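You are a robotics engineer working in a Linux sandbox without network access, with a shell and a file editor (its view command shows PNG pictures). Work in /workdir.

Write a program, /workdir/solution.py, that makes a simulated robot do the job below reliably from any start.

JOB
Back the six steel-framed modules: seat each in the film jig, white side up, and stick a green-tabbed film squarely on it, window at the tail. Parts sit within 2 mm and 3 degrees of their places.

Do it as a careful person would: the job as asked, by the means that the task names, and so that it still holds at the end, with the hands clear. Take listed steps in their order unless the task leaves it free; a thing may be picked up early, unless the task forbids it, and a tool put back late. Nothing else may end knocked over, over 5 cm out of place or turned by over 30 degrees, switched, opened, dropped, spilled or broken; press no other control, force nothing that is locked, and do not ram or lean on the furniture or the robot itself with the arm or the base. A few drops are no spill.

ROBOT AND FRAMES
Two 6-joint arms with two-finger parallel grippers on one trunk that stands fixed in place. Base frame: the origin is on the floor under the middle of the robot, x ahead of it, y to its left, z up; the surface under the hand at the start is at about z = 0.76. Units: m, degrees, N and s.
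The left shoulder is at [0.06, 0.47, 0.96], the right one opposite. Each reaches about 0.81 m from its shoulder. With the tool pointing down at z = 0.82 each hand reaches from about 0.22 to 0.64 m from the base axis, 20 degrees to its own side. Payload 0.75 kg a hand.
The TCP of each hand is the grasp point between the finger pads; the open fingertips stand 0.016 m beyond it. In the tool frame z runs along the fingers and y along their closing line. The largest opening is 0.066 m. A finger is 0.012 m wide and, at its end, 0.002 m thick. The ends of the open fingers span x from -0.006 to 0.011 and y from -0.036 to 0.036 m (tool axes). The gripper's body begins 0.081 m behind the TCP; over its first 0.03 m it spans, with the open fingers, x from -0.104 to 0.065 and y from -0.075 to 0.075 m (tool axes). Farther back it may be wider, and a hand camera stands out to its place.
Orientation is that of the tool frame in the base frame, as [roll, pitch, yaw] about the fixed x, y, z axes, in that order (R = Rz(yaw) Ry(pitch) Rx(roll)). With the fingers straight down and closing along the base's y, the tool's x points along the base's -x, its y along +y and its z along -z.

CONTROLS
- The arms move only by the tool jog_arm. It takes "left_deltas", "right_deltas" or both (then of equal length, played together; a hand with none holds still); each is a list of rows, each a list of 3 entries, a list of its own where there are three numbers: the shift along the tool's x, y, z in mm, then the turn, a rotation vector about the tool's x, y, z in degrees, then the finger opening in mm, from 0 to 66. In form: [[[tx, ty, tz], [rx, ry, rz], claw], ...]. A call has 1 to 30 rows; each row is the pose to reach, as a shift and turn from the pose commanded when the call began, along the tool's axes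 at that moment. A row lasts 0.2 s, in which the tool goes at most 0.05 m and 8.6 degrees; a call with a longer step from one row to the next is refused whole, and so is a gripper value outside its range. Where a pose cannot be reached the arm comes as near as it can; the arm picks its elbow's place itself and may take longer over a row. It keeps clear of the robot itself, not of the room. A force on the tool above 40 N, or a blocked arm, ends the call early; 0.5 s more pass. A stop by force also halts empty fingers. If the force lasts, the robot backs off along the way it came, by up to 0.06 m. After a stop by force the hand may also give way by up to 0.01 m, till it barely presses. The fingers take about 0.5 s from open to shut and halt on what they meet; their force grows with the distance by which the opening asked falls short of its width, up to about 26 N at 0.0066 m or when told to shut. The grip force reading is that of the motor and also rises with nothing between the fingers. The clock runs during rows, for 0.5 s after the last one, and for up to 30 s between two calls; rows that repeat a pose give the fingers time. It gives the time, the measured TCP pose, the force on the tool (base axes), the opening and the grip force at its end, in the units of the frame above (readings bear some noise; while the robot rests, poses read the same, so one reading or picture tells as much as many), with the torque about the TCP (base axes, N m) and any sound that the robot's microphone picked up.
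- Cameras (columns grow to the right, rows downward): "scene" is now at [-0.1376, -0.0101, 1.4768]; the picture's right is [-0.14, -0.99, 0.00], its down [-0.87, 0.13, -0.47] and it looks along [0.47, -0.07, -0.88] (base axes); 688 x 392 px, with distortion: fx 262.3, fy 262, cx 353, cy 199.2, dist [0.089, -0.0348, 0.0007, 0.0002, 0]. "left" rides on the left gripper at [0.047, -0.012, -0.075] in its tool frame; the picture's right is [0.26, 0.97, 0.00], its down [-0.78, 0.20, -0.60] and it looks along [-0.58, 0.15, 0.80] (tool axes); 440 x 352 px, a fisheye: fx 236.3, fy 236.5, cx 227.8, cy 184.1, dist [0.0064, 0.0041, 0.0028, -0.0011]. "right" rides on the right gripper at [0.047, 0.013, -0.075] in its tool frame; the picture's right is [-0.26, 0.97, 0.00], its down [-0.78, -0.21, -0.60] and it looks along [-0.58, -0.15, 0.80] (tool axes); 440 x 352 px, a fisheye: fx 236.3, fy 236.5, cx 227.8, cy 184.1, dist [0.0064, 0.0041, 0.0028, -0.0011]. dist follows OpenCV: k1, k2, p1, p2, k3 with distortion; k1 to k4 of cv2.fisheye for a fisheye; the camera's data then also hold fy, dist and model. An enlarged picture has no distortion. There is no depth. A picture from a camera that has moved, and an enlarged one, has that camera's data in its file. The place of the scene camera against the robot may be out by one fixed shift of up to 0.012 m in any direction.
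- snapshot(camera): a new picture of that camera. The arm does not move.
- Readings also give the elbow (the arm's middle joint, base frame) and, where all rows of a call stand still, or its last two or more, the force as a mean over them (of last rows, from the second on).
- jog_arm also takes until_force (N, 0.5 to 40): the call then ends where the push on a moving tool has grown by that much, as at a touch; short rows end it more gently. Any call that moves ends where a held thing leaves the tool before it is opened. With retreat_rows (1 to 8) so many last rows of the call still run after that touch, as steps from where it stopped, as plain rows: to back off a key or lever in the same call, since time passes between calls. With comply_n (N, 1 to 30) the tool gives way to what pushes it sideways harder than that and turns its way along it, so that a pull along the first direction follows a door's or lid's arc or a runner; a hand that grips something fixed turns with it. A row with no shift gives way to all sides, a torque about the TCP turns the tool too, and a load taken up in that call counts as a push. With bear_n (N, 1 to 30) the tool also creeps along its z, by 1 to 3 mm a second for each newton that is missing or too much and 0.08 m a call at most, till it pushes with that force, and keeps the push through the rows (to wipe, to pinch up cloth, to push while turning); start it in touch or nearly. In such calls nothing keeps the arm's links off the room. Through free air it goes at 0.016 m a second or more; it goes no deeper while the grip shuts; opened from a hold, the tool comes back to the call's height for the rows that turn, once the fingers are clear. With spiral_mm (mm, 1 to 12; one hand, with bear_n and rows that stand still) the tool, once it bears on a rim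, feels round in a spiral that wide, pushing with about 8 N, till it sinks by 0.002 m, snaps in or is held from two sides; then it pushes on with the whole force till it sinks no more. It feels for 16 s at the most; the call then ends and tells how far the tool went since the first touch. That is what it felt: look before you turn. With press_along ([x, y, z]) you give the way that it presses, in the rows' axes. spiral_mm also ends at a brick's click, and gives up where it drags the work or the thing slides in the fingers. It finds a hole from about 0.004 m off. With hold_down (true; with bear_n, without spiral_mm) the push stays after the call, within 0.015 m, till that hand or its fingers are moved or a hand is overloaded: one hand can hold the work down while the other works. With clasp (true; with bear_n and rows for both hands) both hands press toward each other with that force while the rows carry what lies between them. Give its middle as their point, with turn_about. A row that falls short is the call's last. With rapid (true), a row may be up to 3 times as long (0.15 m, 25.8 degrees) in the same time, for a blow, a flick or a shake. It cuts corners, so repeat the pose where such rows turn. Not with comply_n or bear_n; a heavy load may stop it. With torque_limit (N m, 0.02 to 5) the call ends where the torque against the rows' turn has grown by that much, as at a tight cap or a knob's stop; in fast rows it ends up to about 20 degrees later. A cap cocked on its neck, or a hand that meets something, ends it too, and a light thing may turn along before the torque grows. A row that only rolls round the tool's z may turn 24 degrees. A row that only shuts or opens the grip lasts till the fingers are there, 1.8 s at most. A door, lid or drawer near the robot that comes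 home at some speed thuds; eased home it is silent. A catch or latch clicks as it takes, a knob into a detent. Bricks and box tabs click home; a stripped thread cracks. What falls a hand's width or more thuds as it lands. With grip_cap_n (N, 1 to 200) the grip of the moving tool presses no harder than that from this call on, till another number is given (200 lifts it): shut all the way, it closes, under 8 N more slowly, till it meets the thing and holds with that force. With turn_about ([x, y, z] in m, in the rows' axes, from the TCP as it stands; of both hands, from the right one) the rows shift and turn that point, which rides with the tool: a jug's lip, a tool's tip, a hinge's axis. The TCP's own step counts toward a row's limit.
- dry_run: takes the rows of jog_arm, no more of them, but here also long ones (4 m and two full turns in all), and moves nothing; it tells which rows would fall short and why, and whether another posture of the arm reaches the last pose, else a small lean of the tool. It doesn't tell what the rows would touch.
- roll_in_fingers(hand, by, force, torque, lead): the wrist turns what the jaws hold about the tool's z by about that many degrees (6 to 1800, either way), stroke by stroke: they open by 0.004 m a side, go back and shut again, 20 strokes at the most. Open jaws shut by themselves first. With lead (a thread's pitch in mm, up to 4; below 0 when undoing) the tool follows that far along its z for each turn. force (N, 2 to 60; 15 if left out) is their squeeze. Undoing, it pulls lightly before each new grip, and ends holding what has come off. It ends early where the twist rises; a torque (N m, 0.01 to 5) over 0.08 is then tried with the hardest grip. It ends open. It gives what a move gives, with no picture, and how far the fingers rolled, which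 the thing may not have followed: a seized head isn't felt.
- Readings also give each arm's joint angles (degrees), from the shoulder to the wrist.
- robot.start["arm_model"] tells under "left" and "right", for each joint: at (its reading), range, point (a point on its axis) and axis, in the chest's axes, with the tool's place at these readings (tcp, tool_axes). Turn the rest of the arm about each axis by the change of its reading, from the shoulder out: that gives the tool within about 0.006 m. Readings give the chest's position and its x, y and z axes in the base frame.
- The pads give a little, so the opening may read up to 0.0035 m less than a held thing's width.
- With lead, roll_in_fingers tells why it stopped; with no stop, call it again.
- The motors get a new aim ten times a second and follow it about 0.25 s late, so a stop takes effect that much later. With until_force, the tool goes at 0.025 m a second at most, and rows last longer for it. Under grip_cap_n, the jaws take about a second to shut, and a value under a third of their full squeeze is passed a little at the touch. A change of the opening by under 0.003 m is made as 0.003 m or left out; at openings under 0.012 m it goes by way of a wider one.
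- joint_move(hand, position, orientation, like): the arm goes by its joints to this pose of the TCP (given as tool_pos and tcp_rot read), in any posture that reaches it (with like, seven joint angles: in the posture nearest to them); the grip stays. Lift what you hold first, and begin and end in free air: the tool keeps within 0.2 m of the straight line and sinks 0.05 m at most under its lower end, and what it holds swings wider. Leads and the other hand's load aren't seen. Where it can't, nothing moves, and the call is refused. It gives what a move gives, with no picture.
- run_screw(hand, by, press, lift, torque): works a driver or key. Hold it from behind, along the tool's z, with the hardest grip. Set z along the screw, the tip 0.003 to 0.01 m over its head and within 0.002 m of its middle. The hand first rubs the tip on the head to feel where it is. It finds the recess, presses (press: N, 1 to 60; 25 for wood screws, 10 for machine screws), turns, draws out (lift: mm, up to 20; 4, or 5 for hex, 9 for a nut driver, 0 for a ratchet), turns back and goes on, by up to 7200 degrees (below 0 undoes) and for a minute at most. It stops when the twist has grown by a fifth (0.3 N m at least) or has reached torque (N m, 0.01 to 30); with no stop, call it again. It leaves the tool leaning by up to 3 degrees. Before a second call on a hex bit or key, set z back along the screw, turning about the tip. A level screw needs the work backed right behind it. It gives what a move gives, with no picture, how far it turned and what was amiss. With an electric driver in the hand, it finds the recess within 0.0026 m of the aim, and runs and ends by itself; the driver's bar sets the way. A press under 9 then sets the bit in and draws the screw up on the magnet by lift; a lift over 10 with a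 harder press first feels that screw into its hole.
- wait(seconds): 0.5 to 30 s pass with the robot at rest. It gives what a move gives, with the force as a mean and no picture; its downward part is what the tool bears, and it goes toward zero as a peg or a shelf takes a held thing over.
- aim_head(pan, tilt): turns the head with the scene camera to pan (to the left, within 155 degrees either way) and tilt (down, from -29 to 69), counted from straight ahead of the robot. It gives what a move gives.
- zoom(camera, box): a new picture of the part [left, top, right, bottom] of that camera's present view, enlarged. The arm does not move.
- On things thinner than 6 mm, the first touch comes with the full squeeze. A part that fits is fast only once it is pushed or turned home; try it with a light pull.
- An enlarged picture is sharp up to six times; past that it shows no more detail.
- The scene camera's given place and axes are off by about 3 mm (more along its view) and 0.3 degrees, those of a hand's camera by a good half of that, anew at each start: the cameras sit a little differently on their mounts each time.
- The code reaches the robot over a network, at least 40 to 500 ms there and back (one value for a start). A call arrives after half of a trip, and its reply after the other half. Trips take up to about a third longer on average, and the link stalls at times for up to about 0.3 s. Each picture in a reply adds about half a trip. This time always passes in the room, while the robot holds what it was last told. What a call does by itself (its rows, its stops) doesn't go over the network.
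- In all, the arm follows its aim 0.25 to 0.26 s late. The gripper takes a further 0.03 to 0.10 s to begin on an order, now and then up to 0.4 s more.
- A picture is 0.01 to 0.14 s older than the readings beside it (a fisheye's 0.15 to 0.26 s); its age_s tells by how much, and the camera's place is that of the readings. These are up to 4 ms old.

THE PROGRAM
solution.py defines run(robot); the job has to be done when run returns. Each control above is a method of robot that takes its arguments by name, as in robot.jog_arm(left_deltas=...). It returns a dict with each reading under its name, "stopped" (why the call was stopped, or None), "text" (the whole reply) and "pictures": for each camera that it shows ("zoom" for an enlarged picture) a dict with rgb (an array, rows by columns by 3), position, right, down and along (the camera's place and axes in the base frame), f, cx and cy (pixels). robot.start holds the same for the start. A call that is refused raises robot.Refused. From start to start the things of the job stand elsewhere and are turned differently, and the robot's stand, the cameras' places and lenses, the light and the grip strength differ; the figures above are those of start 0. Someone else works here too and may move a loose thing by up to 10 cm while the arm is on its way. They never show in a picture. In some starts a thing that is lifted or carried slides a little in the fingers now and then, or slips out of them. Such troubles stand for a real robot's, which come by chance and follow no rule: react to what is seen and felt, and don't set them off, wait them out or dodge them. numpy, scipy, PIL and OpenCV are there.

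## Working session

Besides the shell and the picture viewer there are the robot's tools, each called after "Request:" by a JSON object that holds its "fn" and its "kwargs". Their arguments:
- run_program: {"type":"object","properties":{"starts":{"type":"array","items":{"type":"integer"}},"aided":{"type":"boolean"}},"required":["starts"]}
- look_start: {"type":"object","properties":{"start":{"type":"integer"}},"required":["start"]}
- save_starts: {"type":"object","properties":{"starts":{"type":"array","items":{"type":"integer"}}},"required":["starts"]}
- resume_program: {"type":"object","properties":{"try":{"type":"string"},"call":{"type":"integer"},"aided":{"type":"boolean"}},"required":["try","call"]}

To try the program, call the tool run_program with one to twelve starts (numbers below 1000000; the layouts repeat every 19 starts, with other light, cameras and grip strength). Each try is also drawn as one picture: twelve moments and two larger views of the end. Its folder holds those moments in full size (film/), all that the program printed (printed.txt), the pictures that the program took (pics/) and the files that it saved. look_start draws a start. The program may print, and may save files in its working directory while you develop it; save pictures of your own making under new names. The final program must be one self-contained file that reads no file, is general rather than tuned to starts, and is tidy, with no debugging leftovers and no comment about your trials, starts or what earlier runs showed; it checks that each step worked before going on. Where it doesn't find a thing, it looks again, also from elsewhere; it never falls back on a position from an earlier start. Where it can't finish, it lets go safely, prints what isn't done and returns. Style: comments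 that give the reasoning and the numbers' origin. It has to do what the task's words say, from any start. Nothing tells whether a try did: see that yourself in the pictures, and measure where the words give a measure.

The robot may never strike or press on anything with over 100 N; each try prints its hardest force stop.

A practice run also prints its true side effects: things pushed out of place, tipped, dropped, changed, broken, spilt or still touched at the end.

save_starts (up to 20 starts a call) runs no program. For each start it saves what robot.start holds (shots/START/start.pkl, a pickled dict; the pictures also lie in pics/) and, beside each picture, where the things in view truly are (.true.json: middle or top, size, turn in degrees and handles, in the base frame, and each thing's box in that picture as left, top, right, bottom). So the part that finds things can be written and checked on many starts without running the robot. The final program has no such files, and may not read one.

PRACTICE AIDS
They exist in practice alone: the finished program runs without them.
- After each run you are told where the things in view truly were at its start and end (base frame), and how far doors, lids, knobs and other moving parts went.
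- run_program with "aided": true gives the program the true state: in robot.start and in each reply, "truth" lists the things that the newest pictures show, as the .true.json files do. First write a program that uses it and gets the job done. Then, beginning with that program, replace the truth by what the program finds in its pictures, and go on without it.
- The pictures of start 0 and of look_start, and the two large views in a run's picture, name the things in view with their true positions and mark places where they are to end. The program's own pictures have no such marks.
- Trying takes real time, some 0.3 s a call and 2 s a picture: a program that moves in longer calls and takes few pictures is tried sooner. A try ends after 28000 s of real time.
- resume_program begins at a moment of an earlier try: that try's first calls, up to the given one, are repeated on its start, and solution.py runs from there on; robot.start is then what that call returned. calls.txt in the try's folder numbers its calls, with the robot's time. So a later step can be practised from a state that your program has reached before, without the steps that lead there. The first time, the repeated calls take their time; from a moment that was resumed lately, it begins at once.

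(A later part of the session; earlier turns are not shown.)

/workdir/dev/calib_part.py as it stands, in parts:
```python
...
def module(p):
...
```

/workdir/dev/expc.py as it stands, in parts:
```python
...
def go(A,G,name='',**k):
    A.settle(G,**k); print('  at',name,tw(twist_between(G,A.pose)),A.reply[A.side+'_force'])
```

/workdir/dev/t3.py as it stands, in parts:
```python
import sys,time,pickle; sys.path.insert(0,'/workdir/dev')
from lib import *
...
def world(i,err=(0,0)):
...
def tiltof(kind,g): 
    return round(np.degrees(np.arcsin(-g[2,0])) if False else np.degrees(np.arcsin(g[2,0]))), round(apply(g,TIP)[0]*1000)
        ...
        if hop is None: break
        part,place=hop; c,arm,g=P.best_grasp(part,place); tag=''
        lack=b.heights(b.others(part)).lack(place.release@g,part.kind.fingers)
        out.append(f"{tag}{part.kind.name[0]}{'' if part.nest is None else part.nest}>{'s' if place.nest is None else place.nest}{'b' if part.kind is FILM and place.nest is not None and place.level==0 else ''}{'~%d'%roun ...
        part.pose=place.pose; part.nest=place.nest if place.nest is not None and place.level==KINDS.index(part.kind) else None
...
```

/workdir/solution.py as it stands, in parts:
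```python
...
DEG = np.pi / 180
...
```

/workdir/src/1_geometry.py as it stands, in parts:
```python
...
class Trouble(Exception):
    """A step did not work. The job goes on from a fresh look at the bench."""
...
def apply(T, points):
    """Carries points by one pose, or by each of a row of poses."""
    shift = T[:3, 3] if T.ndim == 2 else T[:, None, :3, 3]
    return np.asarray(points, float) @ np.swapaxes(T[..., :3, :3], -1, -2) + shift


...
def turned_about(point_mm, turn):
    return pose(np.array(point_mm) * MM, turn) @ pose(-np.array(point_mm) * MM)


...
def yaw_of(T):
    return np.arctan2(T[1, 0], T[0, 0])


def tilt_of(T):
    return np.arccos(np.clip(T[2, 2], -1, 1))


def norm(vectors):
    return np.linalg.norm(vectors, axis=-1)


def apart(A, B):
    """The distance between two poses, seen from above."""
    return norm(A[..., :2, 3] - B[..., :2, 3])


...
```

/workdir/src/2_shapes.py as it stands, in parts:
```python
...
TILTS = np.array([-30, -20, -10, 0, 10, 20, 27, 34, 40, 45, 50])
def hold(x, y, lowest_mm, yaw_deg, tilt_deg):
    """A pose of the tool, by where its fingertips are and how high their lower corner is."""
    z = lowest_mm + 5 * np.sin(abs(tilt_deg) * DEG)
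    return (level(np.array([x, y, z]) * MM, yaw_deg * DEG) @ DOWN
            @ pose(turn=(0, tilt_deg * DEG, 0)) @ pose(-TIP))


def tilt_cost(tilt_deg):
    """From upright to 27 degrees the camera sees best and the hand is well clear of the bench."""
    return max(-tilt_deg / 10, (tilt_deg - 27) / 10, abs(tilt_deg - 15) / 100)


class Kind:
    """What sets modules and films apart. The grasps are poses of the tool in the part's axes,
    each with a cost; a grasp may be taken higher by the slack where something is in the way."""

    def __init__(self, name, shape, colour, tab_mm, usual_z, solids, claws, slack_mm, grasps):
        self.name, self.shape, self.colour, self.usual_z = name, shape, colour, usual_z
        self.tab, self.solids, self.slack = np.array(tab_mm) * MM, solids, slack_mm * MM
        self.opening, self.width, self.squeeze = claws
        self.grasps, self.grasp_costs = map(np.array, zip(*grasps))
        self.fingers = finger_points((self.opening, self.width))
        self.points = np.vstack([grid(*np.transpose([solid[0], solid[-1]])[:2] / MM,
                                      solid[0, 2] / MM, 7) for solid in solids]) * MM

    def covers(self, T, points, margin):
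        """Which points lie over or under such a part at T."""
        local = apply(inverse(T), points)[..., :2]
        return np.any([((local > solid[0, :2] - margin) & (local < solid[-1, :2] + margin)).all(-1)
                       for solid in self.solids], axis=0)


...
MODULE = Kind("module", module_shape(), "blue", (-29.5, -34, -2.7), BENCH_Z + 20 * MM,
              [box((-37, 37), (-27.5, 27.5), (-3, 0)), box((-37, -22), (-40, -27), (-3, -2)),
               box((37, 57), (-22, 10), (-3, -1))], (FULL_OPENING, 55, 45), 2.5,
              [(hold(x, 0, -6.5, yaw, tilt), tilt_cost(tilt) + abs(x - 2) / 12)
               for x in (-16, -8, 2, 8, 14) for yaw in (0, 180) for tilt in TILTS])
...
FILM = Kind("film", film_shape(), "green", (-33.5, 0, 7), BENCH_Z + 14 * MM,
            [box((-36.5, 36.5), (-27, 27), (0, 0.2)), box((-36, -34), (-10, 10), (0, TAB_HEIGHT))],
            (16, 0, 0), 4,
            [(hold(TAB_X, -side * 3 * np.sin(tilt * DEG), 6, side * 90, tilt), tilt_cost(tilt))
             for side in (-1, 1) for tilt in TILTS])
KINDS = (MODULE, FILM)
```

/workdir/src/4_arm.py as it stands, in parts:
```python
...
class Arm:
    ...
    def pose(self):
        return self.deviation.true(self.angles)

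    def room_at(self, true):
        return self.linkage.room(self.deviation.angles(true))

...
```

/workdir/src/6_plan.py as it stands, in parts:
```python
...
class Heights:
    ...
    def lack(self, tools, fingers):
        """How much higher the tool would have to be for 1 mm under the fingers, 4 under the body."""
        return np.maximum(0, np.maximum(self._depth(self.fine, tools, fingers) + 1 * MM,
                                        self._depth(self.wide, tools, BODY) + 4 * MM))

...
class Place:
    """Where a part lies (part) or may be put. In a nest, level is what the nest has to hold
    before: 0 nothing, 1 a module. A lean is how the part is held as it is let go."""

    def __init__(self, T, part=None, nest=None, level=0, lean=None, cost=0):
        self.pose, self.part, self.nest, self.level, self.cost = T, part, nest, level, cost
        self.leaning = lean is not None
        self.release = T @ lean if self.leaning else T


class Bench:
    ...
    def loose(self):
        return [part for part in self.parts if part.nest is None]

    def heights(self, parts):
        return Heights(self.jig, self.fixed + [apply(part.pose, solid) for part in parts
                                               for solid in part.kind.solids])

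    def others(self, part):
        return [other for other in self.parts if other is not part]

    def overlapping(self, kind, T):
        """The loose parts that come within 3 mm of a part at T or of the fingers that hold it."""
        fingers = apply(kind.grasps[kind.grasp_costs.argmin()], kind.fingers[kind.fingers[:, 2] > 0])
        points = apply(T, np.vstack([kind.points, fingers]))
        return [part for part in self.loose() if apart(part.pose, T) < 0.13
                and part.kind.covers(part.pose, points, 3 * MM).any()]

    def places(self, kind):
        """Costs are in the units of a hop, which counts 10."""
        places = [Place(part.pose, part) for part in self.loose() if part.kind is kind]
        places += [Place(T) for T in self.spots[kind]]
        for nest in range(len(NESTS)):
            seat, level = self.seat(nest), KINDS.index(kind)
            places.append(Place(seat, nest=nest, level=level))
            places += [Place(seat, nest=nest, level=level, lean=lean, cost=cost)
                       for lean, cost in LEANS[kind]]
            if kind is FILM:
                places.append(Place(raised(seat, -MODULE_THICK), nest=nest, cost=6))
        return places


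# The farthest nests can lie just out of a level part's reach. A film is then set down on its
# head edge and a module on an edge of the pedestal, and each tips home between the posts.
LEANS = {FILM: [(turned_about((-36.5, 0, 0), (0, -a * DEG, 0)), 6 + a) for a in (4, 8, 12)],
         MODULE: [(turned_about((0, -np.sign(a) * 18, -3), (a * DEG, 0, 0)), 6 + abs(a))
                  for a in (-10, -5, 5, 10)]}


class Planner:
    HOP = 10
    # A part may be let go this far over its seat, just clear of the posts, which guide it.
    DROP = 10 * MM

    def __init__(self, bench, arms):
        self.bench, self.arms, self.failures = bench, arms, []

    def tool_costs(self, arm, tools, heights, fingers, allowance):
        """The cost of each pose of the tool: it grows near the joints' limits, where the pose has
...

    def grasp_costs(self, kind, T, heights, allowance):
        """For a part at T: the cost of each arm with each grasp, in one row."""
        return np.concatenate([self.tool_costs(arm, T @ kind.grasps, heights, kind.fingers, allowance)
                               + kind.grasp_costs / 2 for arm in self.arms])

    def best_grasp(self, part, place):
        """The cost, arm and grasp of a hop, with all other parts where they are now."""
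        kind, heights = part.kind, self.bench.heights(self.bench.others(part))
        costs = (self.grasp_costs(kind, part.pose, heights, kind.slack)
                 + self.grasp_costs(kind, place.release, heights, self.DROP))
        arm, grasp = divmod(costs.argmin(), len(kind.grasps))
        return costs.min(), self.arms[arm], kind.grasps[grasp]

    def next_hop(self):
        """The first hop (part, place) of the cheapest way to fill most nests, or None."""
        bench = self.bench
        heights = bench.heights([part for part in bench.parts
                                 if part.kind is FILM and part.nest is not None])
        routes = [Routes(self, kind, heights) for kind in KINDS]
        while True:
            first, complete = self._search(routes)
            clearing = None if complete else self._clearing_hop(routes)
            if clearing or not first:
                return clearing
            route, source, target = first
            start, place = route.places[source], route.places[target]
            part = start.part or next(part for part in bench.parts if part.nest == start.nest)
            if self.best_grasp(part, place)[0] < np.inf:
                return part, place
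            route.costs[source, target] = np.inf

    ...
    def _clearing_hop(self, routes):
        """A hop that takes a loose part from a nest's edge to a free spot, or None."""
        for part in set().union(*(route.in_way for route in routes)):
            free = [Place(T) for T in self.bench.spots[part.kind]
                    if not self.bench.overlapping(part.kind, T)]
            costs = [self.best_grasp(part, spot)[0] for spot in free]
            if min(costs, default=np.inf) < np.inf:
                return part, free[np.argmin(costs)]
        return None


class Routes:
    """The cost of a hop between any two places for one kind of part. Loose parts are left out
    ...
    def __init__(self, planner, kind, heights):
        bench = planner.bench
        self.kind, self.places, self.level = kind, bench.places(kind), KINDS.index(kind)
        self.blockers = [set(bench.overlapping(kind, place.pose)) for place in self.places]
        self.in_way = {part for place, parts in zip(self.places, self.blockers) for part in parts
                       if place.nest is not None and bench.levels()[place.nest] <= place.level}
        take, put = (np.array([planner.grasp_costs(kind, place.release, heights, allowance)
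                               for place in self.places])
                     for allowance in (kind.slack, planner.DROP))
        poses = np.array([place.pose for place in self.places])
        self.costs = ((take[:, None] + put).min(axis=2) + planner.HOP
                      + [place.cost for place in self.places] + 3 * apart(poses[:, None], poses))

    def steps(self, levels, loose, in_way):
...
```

```bash
cd /workdir; cat > dev/t5.py <<'E'
import sys; sys.path.insert(0,'/workdir/dev')
from t3 import *
b,arms=world(7); P=Planner(b,arms)
for n in range(40):
    hop=P.next_hop()
    if hop is None: break
    part,place=hop
    print(part.kind.name,part.pose[:3,3]*1000,'->',place.pose[:3,3]*1000)
    part.pose=place.pose; part.nest=place.nest if place.nest is not None and place.level==KINDS.index(part.kind) else None
h=b.heights([p for p in b.parts if p.kind is FILM and p.nest is not None])
r=Routes(P,MODULE,h)
print([(p.kind.name,p.pose[:3,3]*1000) for p in b.loose()], r.in_way)
for i,p in enumerate(r.places):
    print(i,p.part is not None,p.nest,p.leaning,p.pose[:3,3]*1000,round(yaw_of(p.pose)/DEG),len(r.blockers[i]),r.costs[i,[j for j,q in enumerate(r.places) if q.nest==3]])
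E
python3 dev/t5.py
```

```text
film [431.  -52.  773.7] -> [ 474.  -112.   774.5]
module [561.44 381.15 780.  ] -> [563. 188. 785.]
module [432.9  300.82 780.  ] -> [457.  12. 785.]
module [558.78 297.65 780.  ] -> [457. 100. 785.]
module [435.44 385.68 780.  ] -> [457. 188. 785.]
module [563.89 464.83 780.  ] -> [563. 100. 785.]
film [ 474.  -112.   774.5] -> [457. 188. 785.]
film [ 474.  -172.   774.7] -> [ 474.  -112.   774.5]
film [ 474.  -112.   774.5] -> [563. 100. 785.]
film [ 562.  -172.   774.7] -> [457. 100. 785.]
film [ 562.  -235.   774.7] -> [457.  12. 785.]
film [ 469.  -264.   774.7] -> [ 474.  -112.   774.5]
film [ 474.  -112.   774.5] -> [563. 188. 785.]
[('module', array([437.56, 468.85, 780.  ])), ('film', array([620. , -53. , 773.7]))] {<lib.Part object at 0x7f504fd50e20>}
0 True None False [437.56 468.85 780.  ] -5 1 [inf inf inf inf inf]
1 False None False [437.56 468.85 780.  ] -5 1 [inf inf inf inf inf]
2 False None False [437.56 468.85 780.  ] 175 1 [18.4  28.59 24.68 37.26   inf]
3 False None False [435.44 385.68 780.  ] -4 0 [24.52 35.79 31.14   inf   inf]
4 False None False [435.44 385.68 780.  ] 176 0 [18.17 28.36 24.45 37.06   inf]
5 False None False [432.9  300.82 780.  ] 1 0 [20.6  31.87 27.62 36.97   inf]
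6 False None False [432.9  300.82 780.  ] -179 0 [17.96 28.13 24.22 36.99   inf]
7 False None False [563.89 464.83 780.  ] 179 0 [  inf 35.95   inf   inf   inf]
8 False None False [563.89 464.83 780.  ] -1 0 [  inf 42.97   inf   inf   inf]
9 False None False [561.44 381.15 780.  ] 175 0 [ inf 39.7  inf  inf  inf]
10 False None False [561.44 381.15 780.  ] -5 0 [  inf 42.39   inf   inf   inf]
11 False None False [558.78 297.65 780.  ] 178 0 [inf inf inf inf inf]
12 False None False [558.78 297.65 780.  ] -2 0 [  inf 33.56 35.47   inf   inf]
13 False 0 False [457.  12. 785.] 0 0 [inf inf inf inf inf]
14 False 0 True [457.  12. 785.] 0 0 [inf inf inf inf inf]
15 False 0 True [457.  12. 785.] 0 0 [inf inf inf inf inf]
16 False 0 True [457.  12. 785.] 0 0 [inf inf inf inf inf]
17 False 0 True [457.  12. 785.] 0 0 [inf inf inf inf inf]
18 False 1 False [457. 100. 785.] 0 0 [inf inf inf inf inf]
19 False 1 True [457. 100. 785.] 0 0 [inf inf inf inf inf]
20 False 1 True [457. 100. 785.] 0 0 [inf inf inf inf inf]
21 False 1 True [457. 100. 785.] 0 0 [inf inf inf inf inf]
22 False 1 True [457. 100. 785.] 0 0 [inf inf inf inf inf]
23 False 2 False [457. 188. 785.] 0 0 [inf inf inf inf inf]
24 False 2 True [457. 188. 785.] 0 0 [inf inf inf inf inf]
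25 False 2 True [457. 188. 785.] 0 0 [inf inf inf inf inf]
26 False 2 True [457. 188. 785.] 0 0 [inf inf inf inf inf]
27 False 2 True [457. 188. 785.] 0 0 [inf inf inf inf inf]
28 False 3 False [563.  12. 785.] 0 1 [22.13 33.39 29.15   inf   inf]
29 False 3 True [563.  12. 785.] 0 1 [17.39 27.64 23.73   inf   inf]
30 False 3 True [563.  12. 785.] 0 1 [18.15 28.73 24.82   inf   inf]
31 False 3 True [563.  12. 785.] 0 1 [inf inf inf inf inf]
32 False 3 True [563.  12. 785.] 0 1 [  inf   inf   inf   inf 38.57]
33 False 4 False [563. 100. 785.] 0 0 [inf inf inf inf inf]
34 False 4 True [563. 100. 785.] 0 0 [inf inf inf inf inf]
35 False 4 True [563. 100. 785.] 0 0 [inf inf inf inf inf]
36 False 4 True [563. 100. 785.] 0 0 [inf inf inf inf inf]
37 False 4 True [563. 100. 785.] 0 0 [inf inf inf inf inf]
38 False 5 False [563. 188. 785.] 0 0 [inf inf inf inf inf]
39 False 5 True [563. 188. 785.] 0 0 [inf inf inf inf inf]
40 False 5 True [563. 188. 785.] 0 0 [inf inf inf inf inf]
41 False 5 True [563. 188. 785.] 0 0 [inf inf inf inf inf]
42 False 5 True [563. 188. 785.] 0 0 [inf inf inf inf inf]
```

```bash
cd /workdir; python3 - <<'E'
import re
s=open('src/6_plan.py').read()
s=s.replace('''    """Where a part lies (part) or may be put. In a nest, level is what the nest has to hold
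    before: 0 nothing, 1 a module. A lean is how the part is held as it is let go."""
''','''    """Where a part lies (part) or may be put. In a nest, level is what the nest has to hold
    before: 0 nothing, 1 a module. A lean tips the part while the fingers have it there."""
''')
s=s.replace('''        self.leaning = lean is not None
        self.release = T @ lean if self.leaning else T
''','''        self.leaning = lean is not None
        self.lean = lean if self.leaning else np.eye(4)
        self.held = T @ self.lean
''')
s=s.replace('place.release','place.held')
s=s.replace('''        places = [Place(part.pose, part) for part in self.loose() if part.kind is kind]
        places += [Place(T) for T in self.spots[kind]]
''','''        parts = [part for part in self.loose() if part.kind is kind]
        places = [Place(part.pose, part) for part in parts] + [Place(T) for T in self.spots[kind]]
        if kind is FILM:
            places += [Place(part.pose, part, lean=lean, cost=cost)
                       for part in parts for lean, cost in LEANS[kind]]
''')
s=s.replace("nest=nest, cost=6))","nest=nest, cost=3))")
s=s.replace('''# head edge and a module on an edge of the pedestal, and each tips home between the posts.
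''','''# head edge and a module on an edge of the pedestal, and each tips home between the posts.
# In the same way, leaning fingers tip a far film up as they pinch its tab.
''')
s=s.replace('''    def best_grasp(self, part, place):
        """The cost, arm and grasp of a hop, with all other parts where they are now."""
        kind, heights = part.kind, self.bench.heights(self.bench.others(part))
        costs = (self.grasp_costs(kind, part.pose, heights, kind.slack)
''','''    def best_grasp(self, start, place):
        """The cost, arm and grasp of a hop, with all other parts where they are now."""
        kind, heights = start.part.kind, self.bench.heights(self.bench.others(start.part))
        costs = (self.grasp_costs(kind, start.held, heights, kind.slack)
''')
s=s.replace("The first hop (part, place)","The first hop (start, place)")
s=s.replace('''            part = start.part or next(part for part in bench.parts if part.nest == start.nest)
            if self.best_grasp(part, place)[0] < np.inf:
                return part, place
''','''            if not start.part:
                start = next(Place(part.pose, part) for part in bench.parts
                             if part.nest == start.nest)
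            if self.best_grasp(start, place)[0] < np.inf:
                return start, place
''')
s=s.replace('''        for part in set().union(*(route.in_way for route in routes)):
            free = [Place(T) for T in self.bench.spots[part.kind]
                    if not self.bench.overlapping(part.kind, T)]
            costs = [self.best_grasp(part, spot)[0] for spot in free]
            if min(costs, default=np.inf) < np.inf:
                return part, free[np.argmin(costs)]
        return None
''','''        hops = [(route.costs[i, j], start, place) for route in routes
                for i, start in enumerate(route.places) if start.part in route.in_way
                for j, place in enumerate(route.places)
                if not place.part and place.nest is None and not route.blockers[j]]
        return next((hop for cost, *hop in sorted(hops, key=lambda hop: hop[0])
                     if cost < np.inf and self.best_grasp(*hop)[0] < np.inf), None)
''')
s=s.replace('''        self.costs = ((take[:, None] + put).min(axis=2) + planner.HOP
                      + [place.cost for place in self.places] + 3 * apart(poses[:, None], poses))
''','''        extra = np.array([place.cost for place in self.places])
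        self.costs = ((take[:, None] + put).min(axis=2) + planner.HOP + extra[:, None] + extra
                      + 3 * apart(poses[:, None], poses))
''')
open('src/6_plan.py','w').write(s)
t=open('dev/t3.py').read()
t=t.replace("part,place=hop; c,arm,g=P.best_grasp(part,place); tag=''","start,place=hop; part=start.part; c,arm,g=P.best_grasp(start,place); tag='~%d'%round(tilt_of(start.lean)/DEG) if start.leaning else ''").replace('place.release','place.held').replace('arm.room_at(part.pose@g)','arm.room_at(start.held@g)')
open('dev/t3.py','w').write(t)
E
python3 dev/t3.py 0,0 7 2 12 0
```

```text
7 12 10 hops 12 5s m>2L10x2 m>5L10x2 m>1L0x2 m>4L20x8 f>2L20 m>0L-10x2 f>sR10 f>4L45 f>1R34 f>0R20 f>sR10 f>5L45
2 12 12 hops 19 8s m>1~10L34x2 m1>0R20x8 m>2L20x8 m>5L45x2+6r2 m>sL10x2 m>1~10L34x2 m1>4R45x14+2r2 m>sL0x2 m>1~10L34x2 m1>3R27x8 f>1bR20+2 f>5L50r4 m>sL20x-8 m>1~10L34x2 f>4R45 f>3R27 f>2R27 f>1R10 f>0R0
12 12 12 hops 18 7s m>1L27x8 m1>0R34x8 m>4~10L45x-8+9r1 m>2L0x2 m>sL10x2 m>1L34x8 m1>3R34x8 m>sL0x2 m>5L34x8 f>1bR27+2 f>5L34 m>sL10x2 m>1L34x8 f>2R45 f>4~8R45r3 f>3R34 f>1R20 f>0R0
0 12 12 hops 14 9s m>5L10x2 m>4L40x8+1r4 m>1L10x2 m>2L10x2 m2>3R10x2 m>2L10x2 f>4R10 m2>0R10x2 m>2L10x2 f>5R20 f>0R20 f>3R10 f>2R20 f>1R10
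```

```bash
cd /workdir; cat > dev/t4.py <<'E'
import sys; sys.path.insert(0,'/workdir/dev')
from t3 import *
b,arms=world(7); P=Planner(b,arms)
part=[p for p in b.parts if abs(p.pose[0,3]-.62)<.002][0]
h=b.heights(b.others(part)); kind=FILM
for a in arms:
  for lean in (0,8,12,16,20,25):
    T=part.pose@turned_about((-36.5, 0, 0), (0, -lean * DEG, 0))@kind.grasps; room=a.room_at(T)/DEG; lack=h.lack(T,kind.fingers)*1000
    w=norm(apply(T,[(0,0,-.1997)])[:,0]-a.linkage.shoulder)
    print(a.side,lean,round(w.min(),3),[(tiltof(kind,g),round(r),round(l)) for g,r,l in zip(kind.grasps,room,lack) if r>0][:14])
E
python3 dev/t4.py
```

```text
left 0 0.604 []
left 8 0.606 []
left 12 0.607 []
left 16 0.609 []
left 20 0.611 []
left 25 0.613 []
right 0 0.65 []
right 8 0.623 []
right 12 0.609 []
right 16 0.595 [((-30, -35), 2, 0), ((-20, -35), 3, 0), ((-10, -35), 2, 0), ((10, -35), 3, 0), ((20, -35), 3, 0), ((27, -35), 2, 0)]
right 20 0.581 [((-30, -35), 7, 0), ((-20, -35), 9, 0), ((-10, -35), 8, 0), ((0, -35), 6, 0), ((-10, -35), 1, 0), ((0, -35), 6, 0), ((10, -35), 9, 0), ((20, -35), 8, 0), ((27, -35), 7, 0), ((34, -35), 4, 0), ((40, -35), 1, 0)]
right 25 0.564 [((-30, -35), 11, 0), ((-20, -35), 13, 0), ((-10, -35), 13, 0), ((0, -35), 11, 0), ((10, -35), 7, 0), ((-20, -35), 2, 0), ((-10, -35), 8, 0), ((0, -35), 12, 0), ((10, -35), 13, 0), ((20, -35), 13, 0), ((27, -35), 11, 0), ((34, -35), 8, 0), ((40, -35), 5, 0), ((45, -35), 2, 3)]
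```

```bash
cd /workdir; python3 - <<'E'
s=open('src/6_plan.py').read()
a=s.index("# The farthest nests can lie"); b=s.index("class Planner:")
s=s[:a]+'''# The farthest nests can lie just out of a level part's reach. A film is then set down on its
# head edge and a module on an edge of the pedestal, and each tips home between the posts.
# In the same way, leaning fingers tip a far film up as they pinch its tab.
FILM_LEANS = [(turned_about((-36.5, 0, 0), (0, -a * DEG, 0)), 6 + a) for a in (4, 8, 12, 18, 24)]
LEANS = {FILM: FILM_LEANS[:3],
         MODULE: [(turned_about((0, -np.sign(a) * 18, -3), (a * DEG, 0, 0)), 6 + abs(a))
                  for a in (-10, -5, 5, 10)]}


'''+s[b:]
s=s.replace("for part in parts for lean, cost in LEANS[kind]]","for part in parts for lean, cost in FILM_LEANS]")
s=s.replace('''    def grasp_costs(self, kind, T, heights, allowance):''','''    def best_pointing(self, arms, points, fingers):
        """The arm and the pose of its tool that best bring the fingertips to one of the points."""
        tools = (pose(points)[:, None] @ POINTING).reshape(-1, 4, 4)
        heights = self.bench.heights(self.bench.parts)
        costs = np.array([self.tool_costs(arm, tools, heights, fingers, 0) for arm in arms])
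        costs += np.tile(POINTING_COSTS, len(points))
        if costs.min() == np.inf:
            raise Trouble("no hand reaches there")
        arm, tool = np.unravel_index(costs.argmin(), costs.shape)
        return arms[arm], tools[tool]

    def grasp_costs(self, kind, T, heights, allowance):''')
open('src/6_plan.py','w').write(s)
s=open('src/2_shapes.py').read()
s=s.replace('''class Kind:''','''# Poses that put the fingertips on a point; of equals, the one with the camera toward the robot.
POINTING, POINTING_COSTS = map(np.array, zip(*[
    (hold(0, 0, 0, yaw, tilt), tilt_cost(tilt) + abs(yaw) / 360)
    for yaw in range(-180, 180, 15) for tilt in TILTS]))


class Kind:''')
open('src/2_shapes.py','w').write(s)
E
python3 dev/t3.py 0,0 7; grep -n "calibrate" -A22 old/4_arm.py | head -60; cat dev/exp7.py | head -60
```

```text
7 12 12 hops 14 8s m>2L10x2 m>5L10x2 m>1L0x2 m>4L20x8 ~18f>sR10 m>3L40x8+1r2 f>2L20 m>0L-10x2 f>4L45 f>3R40 f>sR10 f>5L45 f>1R34 f>0R20
230:    def calibrate(self):
231-        """The camera sits some 2 mm off its given place; the fingertips show by how much."""
232-        view = self.look()
233-        fit = view.fit(fingertips_shape(self.opening), self.pose, self.pose, spread(3, 0.1), 16)
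234-        if fit.share > 0.5:
235-            self.mount = inverse(fit.pose) @ view.camera
236-        return fit.share > 0.5
237-
238-    def expect(self, T, covariance):
239-        """The covariance of where a thing will seem to be, given the doubt about the hand."""
240-        carry = adjoint(inverse(T) @ self.pose)
241-        return covariance + carry @ self.doubt @ carry.T
242-
243-    def orient(self, view, fit, T, covariance):
244-        """Learns from a thing that is known to be at T, and gives its pose as seen after that."""
245-        seen = inverse(view.camera) @ fit.pose
246-        carry = adjoint(inverse(self.pose) @ fit.pose)
247-        blur = np.linalg.inv(fit.information + np.linalg.inv(spread(100, 30)))
248-        self.deviation.learn(self.reading, T @ inverse(fit.pose) @ self.pose,
249-                             carry @ (covariance + blur) @ carry.T)
250-        view.camera = self.pose @ self.mount
251-        return view.camera @ seen
252-
def run(robot):
    L,R=setup(robot)
    robot.aim_head(pan=0,tilt=50); r=robot.snapshot(camera='scene'); p=r['pictures']['scene']
    cam=from_axes(p['position'],[p[a] for a in('right','down','along')])
    c=[t['centre'] for t in r['truth'] if t['name'].startswith('module holder')][0]
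    j=np.array([c[0]+0.005,c[1]-0.295,0.78])
    l=apply(inverse(cam),j); u,v=p['f']*l[:2]/l[2]+(p['cx'],p['cy'])
    out=dict(scene=p,truth=r['truth'],jig=j,tiles=[])
    out['wide']=robot.zoom(camera='scene',box=[130,125,576,290])['pictures']['zoom']
    for dv in(-60,0):
        for du in (-200,-100,0,100):
            b=[u+du-7,v+dv-2,u+du+107,v+dv+62]
            out['tiles'].append((b,robot.zoom(camera='scene',box=[int(x) for x in b])['pictures']['zoom']))
    def plain(x):
        if isinstance(x,(list,tuple)): return [plain(y) for y in x]
        if hasattr(x,'keys'): return {k:plain(x[k]) for k in x.keys()}
        return x
    pickle.dump(plain(out),open('survey.pkl','wb'))
```

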